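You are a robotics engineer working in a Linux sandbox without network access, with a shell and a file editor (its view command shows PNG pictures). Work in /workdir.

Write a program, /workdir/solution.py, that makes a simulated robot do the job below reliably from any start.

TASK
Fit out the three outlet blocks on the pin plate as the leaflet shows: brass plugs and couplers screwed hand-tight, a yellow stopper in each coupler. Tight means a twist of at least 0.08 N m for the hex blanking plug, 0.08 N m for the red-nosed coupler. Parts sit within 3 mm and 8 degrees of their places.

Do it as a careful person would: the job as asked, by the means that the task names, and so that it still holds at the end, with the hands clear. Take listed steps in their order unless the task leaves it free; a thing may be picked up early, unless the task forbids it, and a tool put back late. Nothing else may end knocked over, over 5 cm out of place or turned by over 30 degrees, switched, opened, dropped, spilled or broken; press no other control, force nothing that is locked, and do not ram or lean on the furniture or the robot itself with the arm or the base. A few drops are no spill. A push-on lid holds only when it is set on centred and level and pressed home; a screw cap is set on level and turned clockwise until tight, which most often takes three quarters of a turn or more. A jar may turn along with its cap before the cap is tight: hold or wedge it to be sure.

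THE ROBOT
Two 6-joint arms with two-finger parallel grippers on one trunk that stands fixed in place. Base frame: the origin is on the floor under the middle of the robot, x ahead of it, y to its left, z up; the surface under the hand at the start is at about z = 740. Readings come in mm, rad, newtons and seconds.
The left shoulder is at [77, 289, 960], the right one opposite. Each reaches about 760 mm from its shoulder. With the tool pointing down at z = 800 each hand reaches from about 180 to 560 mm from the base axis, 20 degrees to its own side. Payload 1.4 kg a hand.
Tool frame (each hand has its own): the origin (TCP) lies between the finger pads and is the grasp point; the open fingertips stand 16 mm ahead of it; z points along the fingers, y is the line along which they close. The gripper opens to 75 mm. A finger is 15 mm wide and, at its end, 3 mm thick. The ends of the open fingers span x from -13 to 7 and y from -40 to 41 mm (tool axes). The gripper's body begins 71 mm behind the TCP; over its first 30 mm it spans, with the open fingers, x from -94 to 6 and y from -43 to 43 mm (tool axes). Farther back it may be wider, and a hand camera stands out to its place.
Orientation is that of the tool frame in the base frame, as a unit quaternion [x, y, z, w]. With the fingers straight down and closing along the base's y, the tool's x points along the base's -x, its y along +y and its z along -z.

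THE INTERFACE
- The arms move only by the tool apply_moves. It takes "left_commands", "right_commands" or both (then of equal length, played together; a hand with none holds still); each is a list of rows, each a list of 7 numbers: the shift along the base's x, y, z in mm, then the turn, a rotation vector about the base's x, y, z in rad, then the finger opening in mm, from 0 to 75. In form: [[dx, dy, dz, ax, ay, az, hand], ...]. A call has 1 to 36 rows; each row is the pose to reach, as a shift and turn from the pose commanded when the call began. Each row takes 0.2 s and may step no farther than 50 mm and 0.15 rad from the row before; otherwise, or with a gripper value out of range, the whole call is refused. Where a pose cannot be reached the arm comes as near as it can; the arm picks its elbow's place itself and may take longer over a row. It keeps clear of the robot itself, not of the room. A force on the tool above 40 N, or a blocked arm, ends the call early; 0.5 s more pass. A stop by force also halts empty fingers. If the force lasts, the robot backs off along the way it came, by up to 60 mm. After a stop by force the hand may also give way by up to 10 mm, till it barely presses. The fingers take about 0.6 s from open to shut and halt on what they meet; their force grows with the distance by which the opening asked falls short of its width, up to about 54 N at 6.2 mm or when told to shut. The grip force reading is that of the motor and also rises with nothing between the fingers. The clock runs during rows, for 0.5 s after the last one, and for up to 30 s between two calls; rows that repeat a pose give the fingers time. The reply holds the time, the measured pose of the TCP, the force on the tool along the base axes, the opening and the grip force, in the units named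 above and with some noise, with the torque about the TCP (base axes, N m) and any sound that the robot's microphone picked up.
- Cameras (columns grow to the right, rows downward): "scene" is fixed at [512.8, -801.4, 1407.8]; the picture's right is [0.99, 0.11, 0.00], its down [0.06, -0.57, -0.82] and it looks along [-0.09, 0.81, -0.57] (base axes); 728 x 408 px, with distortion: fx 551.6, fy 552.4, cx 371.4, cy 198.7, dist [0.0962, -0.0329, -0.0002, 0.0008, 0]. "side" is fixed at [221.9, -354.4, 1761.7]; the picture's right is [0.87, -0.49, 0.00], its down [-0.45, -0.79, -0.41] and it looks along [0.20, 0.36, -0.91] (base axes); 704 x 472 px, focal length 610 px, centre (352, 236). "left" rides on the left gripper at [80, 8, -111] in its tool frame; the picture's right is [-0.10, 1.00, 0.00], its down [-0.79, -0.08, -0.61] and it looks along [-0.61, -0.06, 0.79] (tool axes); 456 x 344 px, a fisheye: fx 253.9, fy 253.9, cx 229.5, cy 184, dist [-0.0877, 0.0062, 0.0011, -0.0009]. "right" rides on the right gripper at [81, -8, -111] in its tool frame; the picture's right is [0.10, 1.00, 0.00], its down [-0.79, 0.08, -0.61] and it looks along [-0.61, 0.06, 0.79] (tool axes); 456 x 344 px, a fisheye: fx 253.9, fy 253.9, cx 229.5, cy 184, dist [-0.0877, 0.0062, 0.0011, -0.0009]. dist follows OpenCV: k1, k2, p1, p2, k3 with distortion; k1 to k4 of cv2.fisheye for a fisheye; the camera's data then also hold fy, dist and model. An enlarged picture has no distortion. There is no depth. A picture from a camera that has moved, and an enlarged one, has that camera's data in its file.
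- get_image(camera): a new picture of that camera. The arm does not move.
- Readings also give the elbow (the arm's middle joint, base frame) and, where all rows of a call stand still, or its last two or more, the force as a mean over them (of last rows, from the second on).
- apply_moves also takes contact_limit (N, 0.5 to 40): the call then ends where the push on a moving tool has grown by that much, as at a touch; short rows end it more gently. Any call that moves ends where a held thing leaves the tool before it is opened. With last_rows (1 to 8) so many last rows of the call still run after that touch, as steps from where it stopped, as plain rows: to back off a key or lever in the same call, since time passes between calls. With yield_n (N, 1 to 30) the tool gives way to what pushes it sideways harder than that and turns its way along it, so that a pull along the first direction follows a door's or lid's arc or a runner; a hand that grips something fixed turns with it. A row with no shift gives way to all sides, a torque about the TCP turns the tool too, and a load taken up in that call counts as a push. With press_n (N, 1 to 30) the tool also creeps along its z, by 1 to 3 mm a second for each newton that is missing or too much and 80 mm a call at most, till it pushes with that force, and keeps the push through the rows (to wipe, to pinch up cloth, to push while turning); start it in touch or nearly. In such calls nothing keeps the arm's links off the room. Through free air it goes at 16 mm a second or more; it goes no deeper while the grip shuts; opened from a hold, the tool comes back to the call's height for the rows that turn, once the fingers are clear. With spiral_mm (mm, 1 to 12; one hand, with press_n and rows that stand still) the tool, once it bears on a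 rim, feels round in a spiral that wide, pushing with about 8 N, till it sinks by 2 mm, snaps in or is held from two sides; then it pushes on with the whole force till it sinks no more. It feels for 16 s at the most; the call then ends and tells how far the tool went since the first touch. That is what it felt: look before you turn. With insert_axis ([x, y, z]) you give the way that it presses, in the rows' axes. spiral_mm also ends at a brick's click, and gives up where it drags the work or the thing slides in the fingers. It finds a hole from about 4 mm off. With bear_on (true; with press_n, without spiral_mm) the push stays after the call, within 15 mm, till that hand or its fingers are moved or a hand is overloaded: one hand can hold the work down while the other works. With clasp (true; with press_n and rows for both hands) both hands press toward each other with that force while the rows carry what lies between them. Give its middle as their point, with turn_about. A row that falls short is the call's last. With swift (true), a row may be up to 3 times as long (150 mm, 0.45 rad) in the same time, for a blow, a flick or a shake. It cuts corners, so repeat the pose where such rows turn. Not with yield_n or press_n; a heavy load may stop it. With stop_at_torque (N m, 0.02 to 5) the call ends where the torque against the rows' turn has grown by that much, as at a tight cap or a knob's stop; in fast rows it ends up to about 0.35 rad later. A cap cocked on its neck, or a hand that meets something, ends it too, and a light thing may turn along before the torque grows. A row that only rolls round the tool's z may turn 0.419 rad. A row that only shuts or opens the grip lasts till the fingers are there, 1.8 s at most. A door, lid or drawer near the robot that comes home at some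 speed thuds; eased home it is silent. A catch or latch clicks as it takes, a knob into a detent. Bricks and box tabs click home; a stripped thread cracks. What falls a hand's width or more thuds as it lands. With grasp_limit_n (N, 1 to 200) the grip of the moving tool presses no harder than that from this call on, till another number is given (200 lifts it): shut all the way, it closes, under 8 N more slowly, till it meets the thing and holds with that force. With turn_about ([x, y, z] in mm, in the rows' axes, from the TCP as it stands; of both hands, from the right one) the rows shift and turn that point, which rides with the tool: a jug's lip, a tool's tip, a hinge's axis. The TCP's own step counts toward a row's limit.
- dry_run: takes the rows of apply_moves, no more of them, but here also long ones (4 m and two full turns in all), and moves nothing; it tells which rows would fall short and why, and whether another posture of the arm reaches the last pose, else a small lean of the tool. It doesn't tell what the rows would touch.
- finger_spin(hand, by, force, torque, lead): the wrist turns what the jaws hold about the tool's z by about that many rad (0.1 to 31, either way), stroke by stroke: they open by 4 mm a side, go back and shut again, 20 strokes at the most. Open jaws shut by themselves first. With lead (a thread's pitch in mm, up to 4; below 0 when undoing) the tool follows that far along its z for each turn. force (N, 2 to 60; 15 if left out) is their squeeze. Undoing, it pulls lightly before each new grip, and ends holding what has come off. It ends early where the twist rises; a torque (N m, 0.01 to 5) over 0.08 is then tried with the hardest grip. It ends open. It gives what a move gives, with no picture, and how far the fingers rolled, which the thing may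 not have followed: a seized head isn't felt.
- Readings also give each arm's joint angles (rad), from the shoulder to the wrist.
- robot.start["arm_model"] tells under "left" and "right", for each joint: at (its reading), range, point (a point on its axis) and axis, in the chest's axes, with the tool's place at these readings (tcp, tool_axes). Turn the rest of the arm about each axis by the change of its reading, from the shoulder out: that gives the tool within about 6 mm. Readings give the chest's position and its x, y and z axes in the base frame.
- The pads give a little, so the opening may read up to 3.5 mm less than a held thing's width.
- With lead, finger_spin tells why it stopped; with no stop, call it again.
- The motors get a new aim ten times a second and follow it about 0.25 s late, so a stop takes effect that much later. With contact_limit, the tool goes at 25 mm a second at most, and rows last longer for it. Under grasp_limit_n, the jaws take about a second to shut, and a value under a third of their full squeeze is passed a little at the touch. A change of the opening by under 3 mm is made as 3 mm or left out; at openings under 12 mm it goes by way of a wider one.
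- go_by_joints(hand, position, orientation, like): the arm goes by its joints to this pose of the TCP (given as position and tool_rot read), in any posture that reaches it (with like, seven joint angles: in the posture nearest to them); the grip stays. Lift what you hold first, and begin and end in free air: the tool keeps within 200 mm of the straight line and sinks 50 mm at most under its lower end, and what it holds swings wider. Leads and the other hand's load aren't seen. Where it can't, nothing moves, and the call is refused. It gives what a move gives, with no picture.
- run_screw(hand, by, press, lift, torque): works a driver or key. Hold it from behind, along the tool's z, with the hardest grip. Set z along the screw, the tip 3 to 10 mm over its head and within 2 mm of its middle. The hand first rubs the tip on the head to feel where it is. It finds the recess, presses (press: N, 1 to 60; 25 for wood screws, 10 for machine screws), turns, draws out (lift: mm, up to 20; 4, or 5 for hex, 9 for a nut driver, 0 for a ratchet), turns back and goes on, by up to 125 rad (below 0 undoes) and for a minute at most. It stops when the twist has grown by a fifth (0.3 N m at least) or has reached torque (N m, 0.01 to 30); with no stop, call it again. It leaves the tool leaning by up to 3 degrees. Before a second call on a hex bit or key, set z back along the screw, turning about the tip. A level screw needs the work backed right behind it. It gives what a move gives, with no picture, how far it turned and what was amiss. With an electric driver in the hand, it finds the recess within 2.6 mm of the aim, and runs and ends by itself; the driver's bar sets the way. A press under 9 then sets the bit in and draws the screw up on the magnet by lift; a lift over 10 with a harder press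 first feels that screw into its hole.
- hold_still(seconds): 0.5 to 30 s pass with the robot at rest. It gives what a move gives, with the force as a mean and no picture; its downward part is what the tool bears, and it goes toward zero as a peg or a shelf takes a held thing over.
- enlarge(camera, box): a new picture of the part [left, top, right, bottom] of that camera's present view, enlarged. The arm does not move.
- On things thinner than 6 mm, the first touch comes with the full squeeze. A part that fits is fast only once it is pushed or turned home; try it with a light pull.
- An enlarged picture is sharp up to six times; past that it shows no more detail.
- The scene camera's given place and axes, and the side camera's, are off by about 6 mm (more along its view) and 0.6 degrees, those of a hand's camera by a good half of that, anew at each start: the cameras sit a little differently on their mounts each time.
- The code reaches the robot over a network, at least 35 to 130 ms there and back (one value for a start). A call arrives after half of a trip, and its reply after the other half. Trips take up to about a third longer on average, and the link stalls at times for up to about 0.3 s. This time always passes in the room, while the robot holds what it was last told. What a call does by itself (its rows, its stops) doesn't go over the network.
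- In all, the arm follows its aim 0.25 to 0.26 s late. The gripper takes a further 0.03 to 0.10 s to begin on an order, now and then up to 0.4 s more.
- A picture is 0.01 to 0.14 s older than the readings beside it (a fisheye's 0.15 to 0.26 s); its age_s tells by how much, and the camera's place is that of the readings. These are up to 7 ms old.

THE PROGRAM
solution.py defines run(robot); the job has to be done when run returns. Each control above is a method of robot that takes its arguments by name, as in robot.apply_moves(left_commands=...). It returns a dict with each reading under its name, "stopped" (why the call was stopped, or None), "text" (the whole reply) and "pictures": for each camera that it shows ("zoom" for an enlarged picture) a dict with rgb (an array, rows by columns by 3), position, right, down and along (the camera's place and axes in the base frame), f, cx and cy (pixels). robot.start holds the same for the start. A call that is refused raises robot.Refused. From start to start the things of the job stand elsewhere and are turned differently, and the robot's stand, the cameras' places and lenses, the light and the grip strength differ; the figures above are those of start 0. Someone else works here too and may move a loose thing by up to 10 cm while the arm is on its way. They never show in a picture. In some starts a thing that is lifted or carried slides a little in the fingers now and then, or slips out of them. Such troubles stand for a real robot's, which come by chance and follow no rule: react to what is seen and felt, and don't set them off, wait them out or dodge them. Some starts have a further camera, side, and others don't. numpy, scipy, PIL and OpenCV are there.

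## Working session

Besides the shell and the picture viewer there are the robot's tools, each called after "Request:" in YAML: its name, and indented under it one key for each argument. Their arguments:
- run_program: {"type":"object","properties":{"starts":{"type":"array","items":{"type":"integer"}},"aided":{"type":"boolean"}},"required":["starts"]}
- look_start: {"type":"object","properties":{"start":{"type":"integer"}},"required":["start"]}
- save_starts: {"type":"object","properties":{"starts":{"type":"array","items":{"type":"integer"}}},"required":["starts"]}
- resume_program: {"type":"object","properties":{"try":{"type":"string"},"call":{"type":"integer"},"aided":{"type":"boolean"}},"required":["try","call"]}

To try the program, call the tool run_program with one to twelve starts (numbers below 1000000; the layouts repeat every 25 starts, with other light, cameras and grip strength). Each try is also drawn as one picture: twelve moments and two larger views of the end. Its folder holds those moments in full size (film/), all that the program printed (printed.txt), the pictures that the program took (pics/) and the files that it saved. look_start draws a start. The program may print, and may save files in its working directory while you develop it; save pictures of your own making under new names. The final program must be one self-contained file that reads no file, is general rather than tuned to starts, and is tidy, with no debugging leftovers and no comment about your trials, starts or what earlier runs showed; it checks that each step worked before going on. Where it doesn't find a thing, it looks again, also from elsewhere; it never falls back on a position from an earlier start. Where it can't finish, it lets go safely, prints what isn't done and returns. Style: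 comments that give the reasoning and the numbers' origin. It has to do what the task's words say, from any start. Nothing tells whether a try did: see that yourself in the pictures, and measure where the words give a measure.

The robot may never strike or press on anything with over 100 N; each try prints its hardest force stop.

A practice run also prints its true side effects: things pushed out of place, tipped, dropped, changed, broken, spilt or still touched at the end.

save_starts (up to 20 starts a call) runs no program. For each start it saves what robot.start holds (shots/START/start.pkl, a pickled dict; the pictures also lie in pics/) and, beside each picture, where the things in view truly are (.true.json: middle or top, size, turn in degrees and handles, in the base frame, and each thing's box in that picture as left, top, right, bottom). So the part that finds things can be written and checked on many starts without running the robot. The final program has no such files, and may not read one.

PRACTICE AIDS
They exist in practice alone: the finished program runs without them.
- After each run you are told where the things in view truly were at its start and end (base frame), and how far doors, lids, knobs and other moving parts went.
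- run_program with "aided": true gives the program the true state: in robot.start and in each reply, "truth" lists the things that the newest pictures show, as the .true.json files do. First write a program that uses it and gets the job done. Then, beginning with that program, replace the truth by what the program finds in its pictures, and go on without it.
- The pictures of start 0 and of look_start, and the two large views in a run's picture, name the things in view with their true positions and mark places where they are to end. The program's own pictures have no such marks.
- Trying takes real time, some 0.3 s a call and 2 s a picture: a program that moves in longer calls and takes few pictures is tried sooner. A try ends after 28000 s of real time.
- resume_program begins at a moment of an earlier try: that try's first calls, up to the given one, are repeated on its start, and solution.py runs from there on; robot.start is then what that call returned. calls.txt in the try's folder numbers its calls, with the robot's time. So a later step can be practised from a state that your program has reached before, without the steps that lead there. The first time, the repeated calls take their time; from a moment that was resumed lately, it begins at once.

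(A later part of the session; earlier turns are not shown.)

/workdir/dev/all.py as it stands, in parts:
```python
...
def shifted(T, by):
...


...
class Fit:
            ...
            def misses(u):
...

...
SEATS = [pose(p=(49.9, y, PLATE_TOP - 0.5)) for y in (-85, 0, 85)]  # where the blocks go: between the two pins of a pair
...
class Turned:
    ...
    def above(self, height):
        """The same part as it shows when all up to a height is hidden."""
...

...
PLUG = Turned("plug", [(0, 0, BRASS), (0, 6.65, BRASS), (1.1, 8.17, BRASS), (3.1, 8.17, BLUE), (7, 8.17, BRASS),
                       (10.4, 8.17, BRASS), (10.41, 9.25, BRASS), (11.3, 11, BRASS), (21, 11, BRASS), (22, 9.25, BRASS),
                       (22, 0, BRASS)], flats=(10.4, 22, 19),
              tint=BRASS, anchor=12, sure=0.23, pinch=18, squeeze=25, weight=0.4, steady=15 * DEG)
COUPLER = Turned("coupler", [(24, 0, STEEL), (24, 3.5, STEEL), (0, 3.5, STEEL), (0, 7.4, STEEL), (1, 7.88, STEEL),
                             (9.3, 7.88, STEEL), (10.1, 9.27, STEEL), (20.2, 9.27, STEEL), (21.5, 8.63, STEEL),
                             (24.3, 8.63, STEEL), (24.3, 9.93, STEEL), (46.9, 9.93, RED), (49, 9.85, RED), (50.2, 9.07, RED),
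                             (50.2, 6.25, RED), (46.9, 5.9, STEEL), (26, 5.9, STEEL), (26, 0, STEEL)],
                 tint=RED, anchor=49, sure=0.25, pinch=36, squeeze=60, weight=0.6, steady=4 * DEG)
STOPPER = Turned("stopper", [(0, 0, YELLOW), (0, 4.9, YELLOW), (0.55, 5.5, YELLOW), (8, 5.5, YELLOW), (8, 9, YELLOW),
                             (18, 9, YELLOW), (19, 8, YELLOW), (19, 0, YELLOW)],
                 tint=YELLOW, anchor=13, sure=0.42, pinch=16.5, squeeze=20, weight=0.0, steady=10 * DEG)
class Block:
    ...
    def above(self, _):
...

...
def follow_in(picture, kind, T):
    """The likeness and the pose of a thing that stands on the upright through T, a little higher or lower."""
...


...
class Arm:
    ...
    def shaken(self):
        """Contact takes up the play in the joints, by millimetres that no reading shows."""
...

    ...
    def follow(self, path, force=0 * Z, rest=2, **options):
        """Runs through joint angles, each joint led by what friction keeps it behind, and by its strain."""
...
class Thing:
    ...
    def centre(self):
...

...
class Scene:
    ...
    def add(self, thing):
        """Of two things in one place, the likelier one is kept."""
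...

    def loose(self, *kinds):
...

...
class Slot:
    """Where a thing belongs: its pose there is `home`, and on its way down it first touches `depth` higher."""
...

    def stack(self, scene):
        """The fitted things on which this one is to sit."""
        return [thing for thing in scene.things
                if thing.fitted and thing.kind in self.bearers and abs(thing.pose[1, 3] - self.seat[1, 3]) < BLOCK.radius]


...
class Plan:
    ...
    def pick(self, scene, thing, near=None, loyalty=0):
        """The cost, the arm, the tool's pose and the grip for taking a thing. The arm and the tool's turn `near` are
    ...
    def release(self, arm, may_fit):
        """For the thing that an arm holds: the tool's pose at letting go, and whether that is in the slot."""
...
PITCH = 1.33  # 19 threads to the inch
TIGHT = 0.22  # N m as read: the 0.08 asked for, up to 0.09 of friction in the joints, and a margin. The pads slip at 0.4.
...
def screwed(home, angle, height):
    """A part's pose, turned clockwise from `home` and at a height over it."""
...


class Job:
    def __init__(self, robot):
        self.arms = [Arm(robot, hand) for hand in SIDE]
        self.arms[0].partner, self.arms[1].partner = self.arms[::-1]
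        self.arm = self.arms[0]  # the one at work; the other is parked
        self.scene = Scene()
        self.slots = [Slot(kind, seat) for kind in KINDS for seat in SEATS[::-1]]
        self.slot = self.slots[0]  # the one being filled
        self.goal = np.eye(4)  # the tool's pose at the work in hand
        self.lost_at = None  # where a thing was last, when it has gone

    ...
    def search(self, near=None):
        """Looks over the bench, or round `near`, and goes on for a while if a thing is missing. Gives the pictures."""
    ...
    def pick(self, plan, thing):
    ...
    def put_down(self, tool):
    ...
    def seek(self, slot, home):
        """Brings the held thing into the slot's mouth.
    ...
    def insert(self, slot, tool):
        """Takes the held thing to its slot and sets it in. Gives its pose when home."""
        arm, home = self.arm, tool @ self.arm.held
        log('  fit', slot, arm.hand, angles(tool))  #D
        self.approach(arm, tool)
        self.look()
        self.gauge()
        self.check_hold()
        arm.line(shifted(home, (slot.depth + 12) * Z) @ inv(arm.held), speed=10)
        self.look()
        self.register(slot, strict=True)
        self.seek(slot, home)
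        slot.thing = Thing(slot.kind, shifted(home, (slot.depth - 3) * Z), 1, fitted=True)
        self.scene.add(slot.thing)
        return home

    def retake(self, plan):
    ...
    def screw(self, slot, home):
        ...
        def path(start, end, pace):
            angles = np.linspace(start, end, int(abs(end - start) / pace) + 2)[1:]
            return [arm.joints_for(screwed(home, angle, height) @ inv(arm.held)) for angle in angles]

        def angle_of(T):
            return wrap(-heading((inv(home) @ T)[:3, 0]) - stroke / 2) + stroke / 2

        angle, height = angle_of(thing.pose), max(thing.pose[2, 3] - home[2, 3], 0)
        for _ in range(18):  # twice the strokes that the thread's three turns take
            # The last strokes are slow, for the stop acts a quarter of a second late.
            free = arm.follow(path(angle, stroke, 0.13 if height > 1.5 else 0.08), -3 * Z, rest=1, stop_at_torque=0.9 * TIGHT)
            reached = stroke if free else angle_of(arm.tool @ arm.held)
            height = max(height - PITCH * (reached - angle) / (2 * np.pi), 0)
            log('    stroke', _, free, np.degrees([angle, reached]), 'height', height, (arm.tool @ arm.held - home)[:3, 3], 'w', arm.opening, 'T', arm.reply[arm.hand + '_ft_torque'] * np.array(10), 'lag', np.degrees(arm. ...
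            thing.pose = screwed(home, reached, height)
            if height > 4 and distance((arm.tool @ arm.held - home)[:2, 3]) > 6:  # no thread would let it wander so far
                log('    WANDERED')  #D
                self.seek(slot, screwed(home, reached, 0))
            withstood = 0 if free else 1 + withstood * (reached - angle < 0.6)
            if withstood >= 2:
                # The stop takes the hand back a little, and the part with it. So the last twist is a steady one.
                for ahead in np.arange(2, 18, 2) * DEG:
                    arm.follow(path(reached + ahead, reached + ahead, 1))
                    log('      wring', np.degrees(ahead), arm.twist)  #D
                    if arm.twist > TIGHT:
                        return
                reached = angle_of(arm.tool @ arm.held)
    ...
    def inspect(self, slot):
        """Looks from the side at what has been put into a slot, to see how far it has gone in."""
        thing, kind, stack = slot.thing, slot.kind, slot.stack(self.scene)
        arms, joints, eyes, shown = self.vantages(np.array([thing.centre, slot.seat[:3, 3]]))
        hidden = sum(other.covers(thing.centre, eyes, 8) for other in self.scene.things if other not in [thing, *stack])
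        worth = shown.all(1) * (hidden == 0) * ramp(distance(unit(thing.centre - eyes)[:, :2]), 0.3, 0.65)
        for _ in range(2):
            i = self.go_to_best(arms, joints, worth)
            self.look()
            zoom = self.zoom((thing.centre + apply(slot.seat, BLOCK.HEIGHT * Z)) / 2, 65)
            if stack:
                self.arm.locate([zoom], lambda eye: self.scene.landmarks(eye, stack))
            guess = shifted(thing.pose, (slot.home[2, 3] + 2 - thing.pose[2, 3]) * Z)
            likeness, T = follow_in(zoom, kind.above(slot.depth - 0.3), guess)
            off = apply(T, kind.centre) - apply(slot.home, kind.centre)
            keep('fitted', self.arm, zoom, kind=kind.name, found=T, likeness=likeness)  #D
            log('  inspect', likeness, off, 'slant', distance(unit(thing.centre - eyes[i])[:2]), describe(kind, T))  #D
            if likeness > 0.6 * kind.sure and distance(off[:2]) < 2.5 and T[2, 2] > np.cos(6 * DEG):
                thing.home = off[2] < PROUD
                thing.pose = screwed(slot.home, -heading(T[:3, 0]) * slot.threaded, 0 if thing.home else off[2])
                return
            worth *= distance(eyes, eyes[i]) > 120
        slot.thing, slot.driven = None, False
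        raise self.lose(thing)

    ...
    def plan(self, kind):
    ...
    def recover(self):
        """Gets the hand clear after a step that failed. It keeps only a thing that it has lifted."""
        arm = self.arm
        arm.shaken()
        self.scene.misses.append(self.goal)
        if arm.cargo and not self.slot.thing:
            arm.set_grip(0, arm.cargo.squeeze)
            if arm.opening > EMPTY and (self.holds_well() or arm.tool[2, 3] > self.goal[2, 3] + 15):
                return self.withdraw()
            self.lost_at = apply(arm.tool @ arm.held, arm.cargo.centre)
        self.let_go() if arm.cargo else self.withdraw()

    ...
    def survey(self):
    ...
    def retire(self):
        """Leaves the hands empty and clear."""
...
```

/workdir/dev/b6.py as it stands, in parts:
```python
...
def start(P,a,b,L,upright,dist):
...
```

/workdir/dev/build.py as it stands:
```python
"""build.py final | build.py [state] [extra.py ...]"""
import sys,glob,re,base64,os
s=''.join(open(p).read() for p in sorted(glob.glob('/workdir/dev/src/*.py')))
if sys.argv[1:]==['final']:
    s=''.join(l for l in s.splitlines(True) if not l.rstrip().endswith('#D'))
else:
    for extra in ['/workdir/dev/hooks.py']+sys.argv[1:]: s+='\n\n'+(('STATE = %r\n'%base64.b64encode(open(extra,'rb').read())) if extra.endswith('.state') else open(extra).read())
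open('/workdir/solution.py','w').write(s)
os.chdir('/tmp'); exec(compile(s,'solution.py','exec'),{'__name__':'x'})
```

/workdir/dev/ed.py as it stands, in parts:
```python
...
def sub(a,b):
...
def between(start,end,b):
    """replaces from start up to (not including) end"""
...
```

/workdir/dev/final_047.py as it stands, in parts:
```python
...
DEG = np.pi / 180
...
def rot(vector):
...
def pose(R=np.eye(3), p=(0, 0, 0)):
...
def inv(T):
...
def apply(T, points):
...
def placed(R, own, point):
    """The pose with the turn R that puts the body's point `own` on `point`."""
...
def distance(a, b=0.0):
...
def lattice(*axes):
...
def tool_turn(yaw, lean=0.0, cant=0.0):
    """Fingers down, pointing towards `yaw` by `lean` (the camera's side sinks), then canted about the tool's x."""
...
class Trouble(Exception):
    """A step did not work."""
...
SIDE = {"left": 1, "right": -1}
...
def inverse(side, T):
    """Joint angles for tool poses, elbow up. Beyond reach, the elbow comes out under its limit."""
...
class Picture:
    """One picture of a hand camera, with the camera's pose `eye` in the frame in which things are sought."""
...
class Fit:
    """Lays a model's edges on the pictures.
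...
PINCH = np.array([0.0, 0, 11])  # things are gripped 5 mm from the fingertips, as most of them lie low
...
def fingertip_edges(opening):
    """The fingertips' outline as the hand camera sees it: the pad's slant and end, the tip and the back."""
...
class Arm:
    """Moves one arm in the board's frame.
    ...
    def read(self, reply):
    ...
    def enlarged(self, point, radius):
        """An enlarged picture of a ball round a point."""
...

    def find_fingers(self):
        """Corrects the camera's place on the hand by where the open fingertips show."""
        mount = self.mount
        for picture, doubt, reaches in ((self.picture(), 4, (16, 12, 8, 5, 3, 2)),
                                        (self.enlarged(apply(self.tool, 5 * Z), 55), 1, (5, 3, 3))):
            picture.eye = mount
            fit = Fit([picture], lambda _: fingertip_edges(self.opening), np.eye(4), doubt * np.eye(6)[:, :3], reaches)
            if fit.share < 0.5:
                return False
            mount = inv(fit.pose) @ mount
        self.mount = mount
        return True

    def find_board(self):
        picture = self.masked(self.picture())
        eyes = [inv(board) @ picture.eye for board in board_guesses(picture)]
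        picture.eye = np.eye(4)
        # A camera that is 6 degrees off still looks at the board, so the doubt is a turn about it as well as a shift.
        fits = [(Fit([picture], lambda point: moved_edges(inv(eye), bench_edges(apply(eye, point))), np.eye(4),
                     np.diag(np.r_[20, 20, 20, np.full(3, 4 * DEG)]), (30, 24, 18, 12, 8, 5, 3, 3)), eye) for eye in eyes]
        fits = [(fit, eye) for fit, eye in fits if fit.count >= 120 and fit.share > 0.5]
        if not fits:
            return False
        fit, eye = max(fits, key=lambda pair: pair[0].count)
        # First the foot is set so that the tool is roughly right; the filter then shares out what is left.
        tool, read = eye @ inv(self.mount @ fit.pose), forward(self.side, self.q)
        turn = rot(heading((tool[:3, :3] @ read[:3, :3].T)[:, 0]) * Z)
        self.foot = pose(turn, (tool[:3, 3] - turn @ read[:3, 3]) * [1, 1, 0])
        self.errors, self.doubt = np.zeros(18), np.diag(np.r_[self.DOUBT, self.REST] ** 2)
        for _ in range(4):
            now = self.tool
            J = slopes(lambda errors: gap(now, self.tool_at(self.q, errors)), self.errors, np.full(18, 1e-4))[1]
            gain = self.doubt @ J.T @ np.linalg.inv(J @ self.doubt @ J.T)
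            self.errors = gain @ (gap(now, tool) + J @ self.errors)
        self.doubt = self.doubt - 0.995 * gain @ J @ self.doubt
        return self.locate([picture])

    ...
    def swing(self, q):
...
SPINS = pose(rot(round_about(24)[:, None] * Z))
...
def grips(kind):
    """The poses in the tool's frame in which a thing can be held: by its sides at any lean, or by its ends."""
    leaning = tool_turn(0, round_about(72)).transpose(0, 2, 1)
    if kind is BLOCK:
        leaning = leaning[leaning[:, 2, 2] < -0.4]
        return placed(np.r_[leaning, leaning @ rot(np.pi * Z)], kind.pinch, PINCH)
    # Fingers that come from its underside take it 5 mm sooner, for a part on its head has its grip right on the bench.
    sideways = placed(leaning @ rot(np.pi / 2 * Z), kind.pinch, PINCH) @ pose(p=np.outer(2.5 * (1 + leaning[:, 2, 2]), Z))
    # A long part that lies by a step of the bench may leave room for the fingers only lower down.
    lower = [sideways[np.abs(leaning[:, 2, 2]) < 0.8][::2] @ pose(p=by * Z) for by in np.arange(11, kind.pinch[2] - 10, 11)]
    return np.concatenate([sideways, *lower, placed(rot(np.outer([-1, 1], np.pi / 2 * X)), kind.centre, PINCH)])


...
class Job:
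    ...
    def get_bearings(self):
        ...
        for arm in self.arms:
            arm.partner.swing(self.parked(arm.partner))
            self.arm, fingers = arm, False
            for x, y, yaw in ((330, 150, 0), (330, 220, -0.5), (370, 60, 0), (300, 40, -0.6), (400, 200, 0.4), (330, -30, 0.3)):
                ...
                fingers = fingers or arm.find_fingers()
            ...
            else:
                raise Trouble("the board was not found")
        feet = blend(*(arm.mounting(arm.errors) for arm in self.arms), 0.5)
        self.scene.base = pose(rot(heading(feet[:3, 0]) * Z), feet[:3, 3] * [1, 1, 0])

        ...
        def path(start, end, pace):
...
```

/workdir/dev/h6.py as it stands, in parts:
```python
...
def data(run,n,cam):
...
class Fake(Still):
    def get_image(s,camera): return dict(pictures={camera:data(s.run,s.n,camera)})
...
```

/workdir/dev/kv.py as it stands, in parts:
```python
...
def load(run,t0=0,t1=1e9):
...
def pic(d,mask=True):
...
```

```bash
cd /workdir && cat > /tmp/e.py <<'E'
exec(open('/workdir/dev/ed.py').read())
between('''    def find_fingers(self):''','''    def find_board(self):''','''    def find_fingers(self, pictures):
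        """Corrects the camera's place on the hand by where the open fingertips show in enlarged pictures.

        An edge behind a finger can pass for the finger's own, so the pictures should have different backgrounds, and
        the fit begins from all over the range by which a camera can be off.
        """
        for picture in pictures:
            picture.eye = self.mount
        outline, offsets = fingertip_edges(self.opening), lattice([-4, 0, 4], [-4, 0, 4], [-8, 0, 8]) @ self.mount[:3, :3].T
        fit = max((Fit(pictures, lambda _: outline, pose(p=offset), 4 * np.eye(6)[:, :3], (14, 9, 5, 3, 3))
                   for offset in offsets), key=lambda fit: fit.count)
        log('  fingers', fit.count, fit.share, fit.pose[:3, 3])  #D
        if fit.share > 0.55:  # which takes both fingers
            self.mount = inv(fit.pose) @ self.mount
        return fit.share > 0.55

''')
between('''            self.arm, fingers = arm, False''','''                    break
            else:
                raise Trouble("the board was not found")''','''            self.arm, pictures = arm, []
            for x, y, yaw in ((330, 220, -0.5), (360, 80, -0.2), (330, 150, 0), (300, 40, -0.6), (400, 200, 0.4), (330, -30, 0.3)):
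                arm.swing(inverse(arm.side, pose(tool_turn(yaw * arm.side), (x, y * arm.side, 960))))
                pictures.append(arm.enlarged(apply(arm.tool, 5 * Z), 55))
                if len(pictures) >= 3 and arm.find_fingers(pictures) and arm.find_board():
''')
sub('''    return np.concatenate([sideways, *lower, placed(rot(np.outer([-1, 1], np.pi / 2 * X)), kind.centre, PINCH)])
''','''    endways = [rot(end * np.pi / 2 * X) @ rot(spin * DEG * Z) for end, spin in lattice([-1, 1], [-5, 0, 5])]  # between SPINS
    return np.concatenate([sideways, *lower, placed(np.array(endways), kind.centre, PINCH)])
''')
E
python3 /tmp/e.py
cat > dev/h7.py <<'E'
__name__='x'; exec(open('/workdir/dev/h6.py').read()); import time
old={}; exec(open('/workdir/dev/final_047.py').read(),old)
L=[]
def log(*a): L.append(a)
for run in sorted(os.listdir('/workdir/runs')):
    if int(run[:3])<30 or not os.path.isdir(f'/workdir/runs/{run}/pics'): continue
    fs=sorted((int(f.split('_')[0]),f.split('_')[1][:-4]) for f in os.listdir(f'/workdir/runs/{run}/pics') if f.endswith('png')); fs=[f for f in fs if f[0]>0]
    if len(fs)<100 or fs[0][0]>6: continue
    for hand in SIDE:
        ns=[n for n,c in fs[:70] if c==hand]
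        r=Fake(1013); r.run,r.n=run,ns[0]
        O=old['Arm'](r,hand); m0=O.mount.copy(); O.find_fingers()
        A=Arm(r,hand); t=time.time(); ok=A.find_fingers([Picture(data(run,ns[0]+1,'zoom'),np.eye(4))]); t=time.time()-t
        W=[Picture(data(run,n,hand),m0) for n in ns[1:7]]; E=fingertip_edges(75.)
        ref=max((Fit(W,lambda _:E,pose(p=o),4*np.eye(6)[:,:3],(8,5,3,2)) for o in lattice([-3,3],[-3,3],[-5,5])),key=lambda f:f.count)
        ref=m0[:3,3]-ref.pose[:3,3]
        print(run[4:],hand[0],ok,'%.2f'%L[-1][2],'off',np.round(L[-1][3],1),'new-ref %.1f old-ref %.1f new-old %.1f'%(distance(A.mount[:3,3],ref),distance(O.mount[:3,3],ref),distance(A.mount[:3,3],O.mount[:3,3])),'%.1fs'%t)
E
python3 dev/h7.py; python3 dev/p5.py one | grep -v left | cut -c1-150 | head -8
```

```text
start1000 l True 0.78 off [-5.1 -0.9  2.5] new-ref 0.4 old-ref 0.4 new-old 0.0 0.1s
start1000 r True 0.85 off [-1.6 -1.4 -2.1] new-ref 0.5 old-ref 0.4 new-old 0.0 0.1s
start1001 l True 0.81 off [-5.2  0.4  2.5] new-ref 0.4 old-ref 0.4 new-old 0.0 0.1s
start1001 r True 0.84 off [-1.4 -2.4  2.4] new-ref 0.2 old-ref 0.2 new-old 0.0 0.1s
start1002 l True 0.84 off [-6.4  5.   5.3] new-ref 1.3 old-ref 1.3 new-old 0.0 0.1s
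start1002 r True 0.80 off [-4.4  0.6  1.1] new-ref 1.1 old-ref 1.0 new-old 0.1 0.1s
start1003 l True 0.68 off [ 4.2  1.6 -2.2] new-ref 0.5 old-ref 0.5 new-old 0.0 0.1s
start1003 r True 0.89 off [-0.8 -0.6 -0.4] new-ref 0.5 old-ref 0.5 new-old 0.1 0.1s
start1004 l True 0.78 off [-5.9  3.9  2.2] new-ref 0.9 old-ref 0.9 new-old 0.0 0.1s
start1004 r True 0.91 off [-3.  -2.2  0.8] new-ref 0.7 old-ref 0.7 new-old 0.0 0.1s
start1005 l True 0.83 off [-3.1 -1.9  3.6] new-ref 1.0 old-ref 4.3 new-old 5.1 0.2s
start1005 r True 0.86 off [0.9 5.8 3.1] new-ref 0.9 old-ref 0.9 new-old 0.0 0.1s
start1006 l True 0.74 off [ 0.3  1.1 -3.2] new-ref 0.6 old-ref 0.6 new-old 0.0 0.1s
start1006 r True 0.86 off [0.2 1.5 2.4] new-ref 0.4 old-ref 0.4 new-old 0.0 0.1s
start1007 l True 0.77 off [-0.4  0.6 -2.7] new-ref 0.4 old-ref 0.4 new-old 0.0 0.2s
start1007 r True 0.88 off [ 1.3 -1.6  2.9] new-ref 0.9 old-ref 0.9 new-old 0.0 0.1s
start1008 l True 0.76 off [-0.   2.9 -0.3] new-ref 0.6 old-ref 0.6 new-old 0.0 0.1s
start1008 r True 0.87 off [-0.2 -0.5 -1.8] new-ref 0.3 old-ref 0.3 new-old 0.0 0.1s
start1009 l True 0.80 off [-2.3  3.3  3.2] new-ref 0.6 old-ref 0.9 new-old 0.5 0.2s
start1009 r True 0.76 off [ 4.4 -2.6 -7. ] new-ref 0.4 old-ref 0.4 new-old 0.0 0.1s
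start1010 l True 0.83 off [ 1.3 -2.9 -4.3] new-ref 0.5 old-ref 0.5 new-old 0.0 0.2s
start1010 r True 0.90 off [-3.  -1.3  2.1] new-ref 0.2 old-ref 0.2 new-old 0.0 0.1s
start1011 l True 0.67 off [-3.5  3.4 -0.9] new-ref 0.8 old-ref 0.9 new-old 0.3 0.2s
start1011 r True 0.85 off [-1.6 -0.7  2.6] new-ref 0.6 old-ref 0.4 new-old 0.2 0.1s
start1012 l True 0.77 off [-3.6  1.9 -2.3] new-ref 0.6 old-ref 0.5 new-old 0.0 0.1s
start1012 r True 0.88 off [-0.7 -2.4  0.1] new-ref 0.4 old-ref 0.3 new-old 0.1 0.1s
start1013 l True 0.69 off [-7.5 -0.8  6.9] new-ref 0.8 old-ref 0.8 new-old 0.0 0.1s
start1013 r True 0.72 off [0.6 1.9 2.1] new-ref 0.3 old-ref 12.1 new-old 12.0 0.2s
start1014 l True 0.84 off [ 4.2 -2.7 -0.2] new-ref 0.5 old-ref 0.4 new-old 0.0 0.1s
start1014 r True 0.92 off [-3.7 -1.2 -0.2] new-ref 1.1 old-ref 1.0 new-old 0.0 0.1s
start1015 l True 0.79 off [-7.3  2.4  7.5] new-ref 1.0 old-ref 0.8 new-old 0.2 0.1s
start1015 r True 0.73 off [ 3.2 -0.4 -2.7] new-ref 0.4 old-ref 0.4 new-old 0.0 0.1s
start1016 l True 0.85 off [-5.4  0.9  7.1] new-ref 1.0 old-ref 0.5 new-old 0.5 0.1s
start1016 r True 0.91 off [ 0.8 -2.3 -0.1] new-ref 0.6 old-ref 0.6 new-old 0.1 0.1s
start1017 l True 0.74 off [-2.2 -1.7 -1.1] new-ref 0.4 old-ref 0.4 new-old 0.0 0.1s
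start1017 r True 0.83 off [ 2.1 -0.1 -1.8] new-ref 0.9 old-ref 0.8 new-old 0.1 0.2s
start1018 l True 0.85 off [-6.8  0.1  4.6] new-ref 0.6 old-ref 0.6 new-old 0.0 0.1s
start1018 r True 0.86 off [-1.5  0.8 -2.2] new-ref 0.3 old-ref 4.3 new-old 4.1 0.1s
start1019 l True 0.91 off [-2.8  0.5  5.9] new-ref 0.9 old-ref 0.9 new-old 0.0 0.1s
start1019 r True 0.87 off [-4.7  1.3  0. ] new-ref 0.8 old-ref 0.6 new-old 0.2 0.1s
start1020 l True 0.91 off [-0.3  3.4 -1.8] new-ref 0.9 old-ref 1.0 new-old 0.1 0.1s
start1020 r True 0.93 off [-1.3  1.   0.7] new-ref 0.5 old-ref 0.3 new-old 0.2 0.1s
start1021 l True 0.79 off [-1.   0.   1.1] new-ref 1.3 old-ref 1.3 new-old 0.0 0.1s
start1021 r True 0.83 off [ 2.8 -3.3 -2.9] new-ref 0.7 old-ref 0.6 new-old 0.0 0.1s
start1022 l True 0.69 off [-2.3 -3.   5. ] new-ref 0.8 old-ref 0.8 new-old 0.0 0.1s
start1022 r True 0.82 off [-2.5 -3.2 -2. ] new-ref 0.4 old-ref 0.3 new-old 0.0 0.1s
start1023 l True 0.68 off [-0.2 -1.5 -4. ] new-ref 0.8 old-ref 0.7 new-old 0.1 0.1s
start1023 r True 0.87 off [-0.   0.5  1.4] new-ref 1.0 old-ref 11.3 new-old 10.4 0.1s
coupler 162
   right 4.1 yaw 0 lean -25 cant -0 w50 danger 0.8 (floor 2.6 room 51.0 deck 9.1) robotdeck [ 9.  8. 38.] jointroom [0.62 0.67 0.54] [2 2 3] unseen 1
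   right 11.0 yaw 0 lean -20 cant -0 w50 danger 2.2 (floor 3.2 room 51.0 deck 5.4) robotdeck [ 5.  7. 38.] jointroom [0.55 0.6  0.61] [2 2 3] unseen 2
   right 21.4 yaw 0 lean -15 cant -0 w50 danger 7.3 (floor 3.5 room 51.0 deck 1.5) robotdeck [ 2.  7. 39.] jointroom [0.47 0.53 0.67] [2 2 3] unseen 2
coupler 162
   right 4.1 yaw 0 lean -25 cant 0 w50 danger 0.8 (floor 2.6 room 51.0 deck 9.1) robotdeck [ 9.  8. 38.] jointroom [0.62 0.67 0.54] [2 2 3] unseen 1
   right 11.0 yaw 0 lean -20 cant 0 w50 danger 2.2 (floor 3.2 room 51.0 deck 5.4) robotdeck [ 5.  7. 38.] jointroom [0.55 0.6  0.61] [2 2 3] unseen 2
   right 21.4 yaw 0 lean -15 cant 0 w50 danger 7.3 (floor 3.5 room 51.0 deck 1.5) robotdeck [ 2.  7. 39.] jointroom [0.47 0.53 0.67] [2 2 3] unseen 2
```

```bash
cd /workdir && python3 - <<'E'
import glob,re,collections
C=collections.Counter()
for f in sorted(glob.glob('runs/0[234]*/log.txt')):
    L=open(f).read().split('\n')
    if not L[0].startswith('   0') or int(f[5:8])<28: continue
    for i,l in enumerate(L):
        if 'TROUBLE' in l:
            k=re.sub(r'row \d+ \(\w+ hand\)','',l.split('TROUBLE')[1])[:70]
            prev=[p for p in L[max(0,i-12):i] if not re.search('locate|!!|bolder|swept|TRUE',p)]
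            C[k,prev[-1].split()[1] if prev else '', prev[-2].split()[1] if len(prev)>1 and 'left the' in l else '']+=1
for k,v in sorted(C.items()): print(v,k)
E
cat > dev/h8.py <<'E'
__name__='x'; exec(open('/workdir/dev/kv.py').read())
import os,collections
R=collections.defaultdict(list)
for run in sorted(os.listdir('/workdir/runs')):
    if run[:3] not in ('039','040'): continue
    for d in load(run):
        if d['tag']!='fitted': continue
        R['true '+d['kind']].append((d['likeness'],1))
        seat=min(SEATS,key=lambda s:abs(s[1,3]-d['found'][1,3]))
        for kind in dict(block=[PLUG,COUPLER],plug=[COUPLER],coupler=[STOPPER],stopper=[])[d['kind']]:
            slot=Slot(kind,seat); s,T=follow_in(pic(d),kind.above(slot.depth-.3),shifted(slot.home,2*Z)); off=apply(T,kind.centre)-apply(slot.home,kind.centre)
            R['empty '+kind.name].append((s,s>0.6*kind.sure and distance(off[:2])<2.5 and T[2,2]>np.cos(6*DEG)))
for k,v in sorted(R.items()): v=np.array(v); print(k,len(v),np.percentile(v[:,0],[0,5,50,95,100]),v[:,1].sum())
E
python3 dev/h8.py
```

```text
4 (' a block is no longer where it was', 'again', '')
6 (' a block is no longer where it was', 'inspect', '')
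3 (' a block is no longer where it was ', 'again', '')
3 (' a coupler is no longer where it was', 'again', '')
2 (' a coupler is no longer where it was ', 'again', '')
3 (' a coupler is no longer where it was ', 'inspect', '')
8 (' a coupler looks different from every side', 'again', '')
17 (' a coupler seems to leave no room for the fingers', 'pick', '')
9 (' a plug is no longer where it was', 'again', '')
2 (' a plug is no longer where it was ', 'again', '')
10 (' a stopper is no longer where it was', 'again', '')
1 (' a stopper is no longer where it was ', 'again', '')
3 (' a stopper seems to leave no room for the fingers', 'pick', '')
2 (' it did not go in ', 'register', '')
1 (' it did not go in ', 'slide', '')
1 (' it stands proud', 'inspect', '')
1 (' it stands proud ', 'inspect', '')
12 (' no block is to be found', 'search', '')
6 (' no stopper is to be found', 'search', '')
9 (' the arm stopped: out of reach', 'take', '')
20 (' the arm stopped: stopped in : the held thing left the tool; the comma', 'shut', 'at')
1 (' the arm stopped: stopped in : the held thing left the tool; the comma', 'travel', 'fit')
1 (' the arm stopped: stopped in : the held thing left the tool; the comma', 'travel', 'release')
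2 (' the block of the middle outlet did not go in', 'slide', '')
4 (' the coupler of the middle outlet did not go in', 'slide', '')
10 (' the coupler of the right outlet did not go in', 'slide', '')
1 (' the fingers have no proper hold of the coupler ', 'SWIVEL', '')
1 (' the fingers have no proper hold of the coupler ', 'stroke', '')
1 (' the fingers have no proper hold of the plug', 'stroke', '')
1 (' the fingers have no proper hold of the stopper', 'shut', '')
7 (' the plug of the right outlet did not go in', 'slide', '')
1 (' the stopper of the left outlet did not go in', 'slide', '')
4 (' the stopper of the middle outlet did not go in', 'slide', '')
41 (' there is no room to grip a block', 'pick', '')
9 (' there is no room to grip a plug', 'pick', '')
empty coupler 144 [-0.19 -0.17 -0.11 -0.02  0.1 ] 0.0
empty plug 72 [-0.19 -0.16 -0.12 -0.09 -0.08] 0.0
empty stopper 74 [-0.12 -0.06  0.33  0.4   0.41] 41.0
true block 72 [0.75 0.77 0.81 0.83 0.85] 72.0
true coupler 74 [-0.1   0.53  0.61  0.67  0.69] 74.0
true plug 72 [0.32 0.35 0.46 0.52 0.54] 72.0
true stopper 122 [0.59 0.65 0.74 0.79 0.8 ] 122.0
```

```bash
cd /workdir && cat > /tmp/e.py <<'E'
exec(open('/workdir/dev/ed.py').read())
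between('''        for _ in range(18):  # twice''','''            withstood = 0 if free''','''        for count in range(18):  # twice the strokes that the thread's three turns take
            # The last strokes are slow, for the stop acts a quarter of a second late.
            free = arm.follow(path(angle, stroke, 0.13 if height > 1.5 else 0.08), -3 * Z, rest=1, stop_at_torque=0.9 * TIGHT)
            reached = stroke if free else angle_of(arm.tool @ arm.held)
            if count == 0 and height > 4 and distance((arm.tool @ arm.held - home)[:2, 3]) > 6:
                # No thread would let it wander so far. It is turned back all the same, lest it lift the block with it.
                log('    WANDERED', (arm.tool @ arm.held - home)[:3, 3])  #D
                arm.follow(path(reached, angle - 0.1, 0.13), -3 * Z)
                self.seek(slot, screwed(home, angle - 0.1, 0))
                continue
            height = max(height - PITCH * (reached - angle) / (2 * np.pi), 0)
            log('    stroke', count, free, np.degrees([angle, reached]), 'height', height, (arm.tool @ arm.held - home)[:3, 3], 'w', arm.opening, 'T', arm.reply[arm.hand + '_ft_torque'] * np.array(10), 'lag', np.degrees(arm.aim - arm.q))  #D
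            thing.pose = screwed(home, reached, height)
''')
sub('''            if likeness > 0.6 * kind.sure and distance(off[:2]) < 2.5 and T[2, 2] > np.cos(6 * DEG):
''','''            # An empty port is nothing like a part, but a bare coupler's nose has most of a stopper's outline.
            if likeness > (0.15 if slot.threaded else 0.49) and distance(off[:2]) < 2.5 and T[2, 2] > np.cos(6 * DEG):
''')
sub('''        self.seek(slot, home)
        slot.thing = Thing(slot.kind, shifted(home, (slot.depth - 3) * Z), 1, fitted=True)
        self.scene.add(slot.thing)
        return home
''','''        self.seek(slot, home)
        slot.occupy(self.scene, home)
        return home
''')
sub('''    def stack(self, scene):
''','''    def occupy(self, scene, home):
        """Notes that a thing has dropped into the mouth, which it does by about 3 mm."""
        self.thing = Thing(self.kind, shifted(home, (self.depth - 3) * Z), 1, fitted=True)
        scene.add(self.thing)

    def stack(self, scene):
''')
sub('''        arm = self.arm
        arm.shaken()
        self.scene.misses.append(self.goal)
        if arm.cargo and not self.slot.thing:
''','''        arm, slot = self.arm, self.slot
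        arm.shaken()
        self.scene.misses.append(self.goal)
        if arm.cargo and not slot.thing:
''')
sub('''            self.lost_at = apply(arm.tool @ arm.held, arm.cargo.centre)
''','''            centre = apply(arm.tool @ arm.held, arm.cargo.centre)
            if arm.cargo is slot.kind and distance(centre, apply(slot.home, slot.kind.centre)) < 25:
                slot.occupy(self.scene, slot.home)  # it may have stayed there, which the next look will tell
            else:
                self.lost_at = centre
''')
E
python3 /tmp/e.py
cat > dev/s10.py <<'E'
STATE = None
def resume(robot):
    robot.r.start.update(pictures={h: robot.r.get_image(camera=h)['pictures'][h] for h in SIDE})
    job = Job(robot); job.survey()
    job.slot = job.slots[6]
    thing = min(job.scene.loose(COUPLER), key=lambda t: t.centre[0]); plan = job.plan(COUPLER)
    job.pick(plan, thing); job.put_down(plan.release(job.arm, False)[0]); job.retire(); log('END')
E
python3 dev/build.py dev/s10.py; sed -n 119,124p runs/047_start1019/calls.txt
```

```text
119 141.0 s apply_moves
120 141.1 s get_image
121 141.2 s enlarge
122 143.1 s apply_moves
123 145.8 s apply_moves
124 145.8 s get_image
```

Request:
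resume_program:
  try: "047_start1019"
  call: 123
  aided: true

```text
start 1019: the program ran to its end; ended at 215 s after 65 calls; force stops 0; side effects: none; picture: runs/049_start1019/film.png
truly, at the start (base frame, mm): twin-port outlet block middle [418.0, 235.0, 765.0], turned 0.0 degrees; yellow dust stopper middle [211.0, -195.0, 761.0], turned 180.0 degrees; twin-port outlet block middle [418.0, 322.0, 765.0], turned 0.0 degrees; yellow dust stopper middle [209.0, -41.0, 761.0], turned -149.0 degrees; twin-port outlet block middle [216.0, 49.0, 765.0], turned -2.0 degrees; yellow dust stopper middle [260.0, -250.0, 761.0], turned -90.0 degrees; hex blanking plug middle [520.0, -32.0, 751.0], turned 52.0 degrees; red-nosed coupler middle [471.0, -76.0, 762.0], turned -62.0 degrees; hex blanking plug middle [525.0, -193.0, 751.0], turned -77.0 degrees; red-nosed coupler middle [476.0, -129.0, 761.0], turned 165.0 degrees; hex blanking plug middle [450.0, -305.0, 751.0], turned 147.0 degrees; red-nosed coupler middle [182.0, -261.0, 757.0], turned -53.0 degrees; pin plate middle [387.0, 35.0, 762.0], turned -90.0 degrees; outlet parts board middle [345.0, 35.0, 749.0], turned -90.0 degrees; outlet block leaflet middle [664.0, -9.0, 873.0], turned -94.0 degrees
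truly, at the end (base frame, mm): twin-port outlet block middle [418.0, 235.0, 765.0], turned 0.0 degrees; yellow dust stopper middle [304.0, -155.0, 767.0], turned 117.0 degrees; twin-port outlet block middle [418.0, 322.0, 765.0], turned 0.0 degrees; yellow dust stopper middle [209.0, -41.0, 761.0], turned -149.0 degrees; twin-port outlet block middle [216.0, 49.0, 765.0], turned -2.0 degrees; yellow dust stopper middle [260.0, -250.0, 761.0], turned -90.0 degrees; hex blanking plug middle [520.0, -32.0, 751.0], turned 52.0 degrees; red-nosed coupler middle [471.0, -76.0, 762.0], turned -62.0 degrees; hex blanking plug middle [525.0, -193.0, 751.0], turned -77.0 degrees; red-nosed coupler middle [476.0, -129.0, 761.0], turned 165.0 degrees; hex blanking plug middle [450.0, -305.0, 751.0], turned 147.0 degrees; red-nosed coupler middle [162.0, -231.0, 749.0], turned 2.0 degrees; pin plate middle [387.0, 35.0, 762.0], turned -90.0 degrees; outlet parts board middle [345.0, 35.0, 749.0], turned -90.0 degrees; outlet block leaflet middle [664.0, -9.0, 873.0], turned -94.0 degrees
crash
```

```bash
cd /workdir; ls runs | tail -20; tail -60 runs/049_start1019/log.txt; cat runs/049_start1019/printed.txt | tail -30; cat dev/s10.py
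```

```text
044_start1007
044_start1008
044_start1009
044_start1010
044_start1011
045_start1007
046_start1007
047_start1012
047_start1013
047_start1014
047_start1015
047_start1016
047_start1017
047_start1018
047_start1019
047_start1020
047_start1021
047_start1022
047_start1023
049_start1019
 185       swept right q [31. 52. 64. 68. 62. 89.] short [ 0.1  0.   0.3 -0.7 -0.5  0.2] t 185.90
 185   view right [  31.9   24.8 1014.4] gain 50.74 unseen 175
 185       locate right True 261 0.73 surprise 3.96 moved [-2.8 -3.9 -3.3]
 185     scan 0.81 block at [-129.1   14.1  765.3] tilt 1 dir -2 | true block off [-0.1  0.1  0.3] yaw -2 tilt 0
 185     scan 0.79 block at [ 73.  200.6 763.8] tilt 1 dir 0 | true block off [-0.   0.6 -1.2] yaw 0 tilt 0
 185     scan 0.30 stopper at [-11.4  80.1 772.2] tilt 81 dir 180 | true block off [117.6  66.1   7.2] yaw -2 tilt 0
 185     scan 0.28 plug at [-135.   -75.9  762.1] tilt 2 dir 6 | true stopper off [1.  0.1 1.1] yaw -149 tilt 0
 185     scan 0.73 stopper at [-136.5  -76.4  761.9] tilt 1 dir -0 | true stopper off [-0.5 -0.4  0.9] yaw -149 tilt 0
 185     scan 0.32 stopper at [-11.4   9.2 772. ] tilt 81 dir 180 | true block off [117.6  -4.8   7. ] yaw -2 tilt 0
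 185     travel right [0. 0. 0.] 0.00
 192       swept right q [ 45.  46.  75.  55.  63. 105.] short [-0.1 -0.2 -0.3  0.4  0.  -0.2] t 192.80
 192   view right [ -43.1  104.8 1014.4] gain 31.11 unseen 126
 192       locate right True 231 0.79 surprise 2.84 moved [ 0.7 -2.7  1.1]
 192     scan 0.76 block at [ 72.5 285.5 766.6] tilt 1 dir 0 | true block off [-0.5 -1.5  1.6] yaw 0 tilt 0
 192     travel right [0. 0. 0.] 0.00
 198       swept right q [  6.  12. 109.  64. 105.  95.] short [ 0.1 -0.   0.  -0.1  0.   0.4] t 198.30
 198   view right [  -0.  -187.8  987.4] gain 28.77 unseen 97
 198       locate right True 169 0.99 surprise 3.41 moved [1.1 3.  1.2]
 198     scan 0.18 plug at [   0.5 -282.3  764.1] tilt 156 dir 104 | true stopper off [85.5  2.7  3.1] yaw -90 tilt 0
 198     scan 0.26 plug at [ 180.7 -227.9  751.7] tilt 1 dir 43 | true plug off [0.7 0.1 0.7] yaw -77 tilt 0
 198     scan 0.26 plug at [ 105.2 -340.1  751.5] tilt 1 dir 27 | true plug off [ 0.2 -0.1  0.5] yaw 147 tilt 0
 198     scan 0.13 plug at [ 210.7 -256.9  752. ] tilt 4 dir 19 | true plug off [ 30.7 -28.9   1. ] yaw -77 tilt 0
 198     travel right [0. 0. 0.] 0.00
 205       swept right q [-33.   1.  99.  80.  90. -33.] short [ 0.1  0.2  0.  -0.2  0.   0.1] t 205.50
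 205     travel left [0. 0. 0.] 0.00
 210       swept left q [ 14.  12. 118.  58. 102. -74.] short [ 0.3  0.1 -0.4  0.2  0.1  0.2] t 210.80
 210   view left [  -0.   323.2 1022. ] gain 38.43 unseen 69
 210       locate left True 85 0.94 surprise 1.81 moved [-4.4  0.9 -0.2]
 210     travel left [0. 0. 0.] 0.00
 214       swept left q [ 39.  25.  94.  64.  88. -50.] short [ 0.2  0.3 -0.6  0.2  0.2  0.2] t 214.60
 214   view left [  -0.   149.9 1012.8] gain 13.05 unseen 33
 214       locate left True 250 0.73 surprise 1.42 moved [-0.  -0.6  0.1]
 214     scan 0.37 plug at [175.6 -68.8 751.2] tilt 1 dir 53 | true plug off [ 0.6 -1.8  0.2] yaw 52 tilt 0
 214   search over, missing []
 214   deck 138 0.80 moved 11.58 base [-344.7  -27.4    0. ] yaw 0.05
 214   leaflet 30.09 [226. -40. 740.] -3.00
 214   have 0.36 coupler at [-184.8 -266.7  748. ] tilt 90 dir -91 | true coupler off [-1.8 -0.7 -1. ] yaw 2 tilt 89
 214   have 0.64 stopper at [ -40.9 -189.5  768.7] tilt 1 dir -5 | true stopper off [0.1 0.5 1.7] yaw 117 tilt 0
 214   have 0.47 coupler at [ 131.3 -163.5  761.5] tilt 90 dir 73 | true coupler off [0.3 0.5 0.5] yaw 165 tilt 89
 214   have 0.56 coupler at [ 126.  -110.2  762. ] tilt 92 dir -152 | true coupler off [-0.   0.8  0. ] yaw -62 tilt 91
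 214   have 0.70 stopper at [ -85.2 -285.4  761.7] tilt 1 dir 1 | true stopper off [-0.2 -0.4  0.7] yaw -90 tilt 0
 214   have 0.81 block at [-129.1   14.1  765.3] tilt 1 dir -2 | true block off [-0.1  0.1  0.3] yaw -2 tilt 0
 214   have 0.79 block at [ 73.  200.6 763.8] tilt 1 dir 0 | true block off [-0.   0.6 -1.2] yaw 0 tilt 0
 214   have 0.73 stopper at [-136.5  -76.4  761.9] tilt 1 dir -0 | true stopper off [-0.5 -0.4  0.9] yaw -149 tilt 0
 214   have 0.76 block at [ 72.5 285.5 766.6] tilt 1 dir 0 | true block off [-0.5 -1.5  1.6] yaw 0 tilt 0
 214   have 0.26 plug at [ 180.7 -227.9  751.7] tilt 1 dir 43 | true plug off [0.7 0.1 0.7] yaw -77 tilt 0
 214   have 0.26 plug at [ 105.2 -340.1  751.5] tilt 1 dir 27 | true plug off [ 0.2 -0.1  0.5] yaw 147 tilt 0
 214   have 0.37 plug at [175.6 -68.8 751.2] tilt 1 dir 53 | true plug off [ 0.6 -1.8  0.2] yaw 52 tilt 0
 214   pick right cost 26.19 coupler at [-184.8 -266.7  748. ] tilt 90 dir -91 | true coupler off [-1.8 -0.7 -1. ] yaw 2 tilt 89 yaw -1 lean -20 cant -0 pinch [ 0.   0.  25.1] axis [ 0. -1.  0.]
 214 CRASH Traceback (most recent call last):
  File "solution.py", line 2239, in run
    try: (resume(Spy(robot)) if 'STATE' in globals() else _run(robot))
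          ~~~~~~^^^^^^^^^^^^
  File "solution.py", line 2254, in resume
    job.pick(plan, thing); job.put_down(plan.release(job.arm, False)[0]); job.retire(); log('END')
    ~~~~~~~~^^^^^^^^^^^^^
  File "solution.py", line 1797, in pick
    raise self.lose(thing, "seems to leave no room for the fingers")
<run_path>.Trouble: a coupler seems to leave no room for the fingers

crash
STATE = None
def resume(robot):
    robot.r.start.update(pictures={h: robot.r.get_image(camera=h)['pictures'][h] for h in SIDE})
    job = Job(robot); job.survey()
    job.slot = job.slots[6]
    thing = min(job.scene.loose(COUPLER), key=lambda t: t.centre[0]); plan = job.plan(COUPLER)
    job.pick(plan, thing); job.put_down(plan.release(job.arm, False)[0]); job.retire(); log('END')
```

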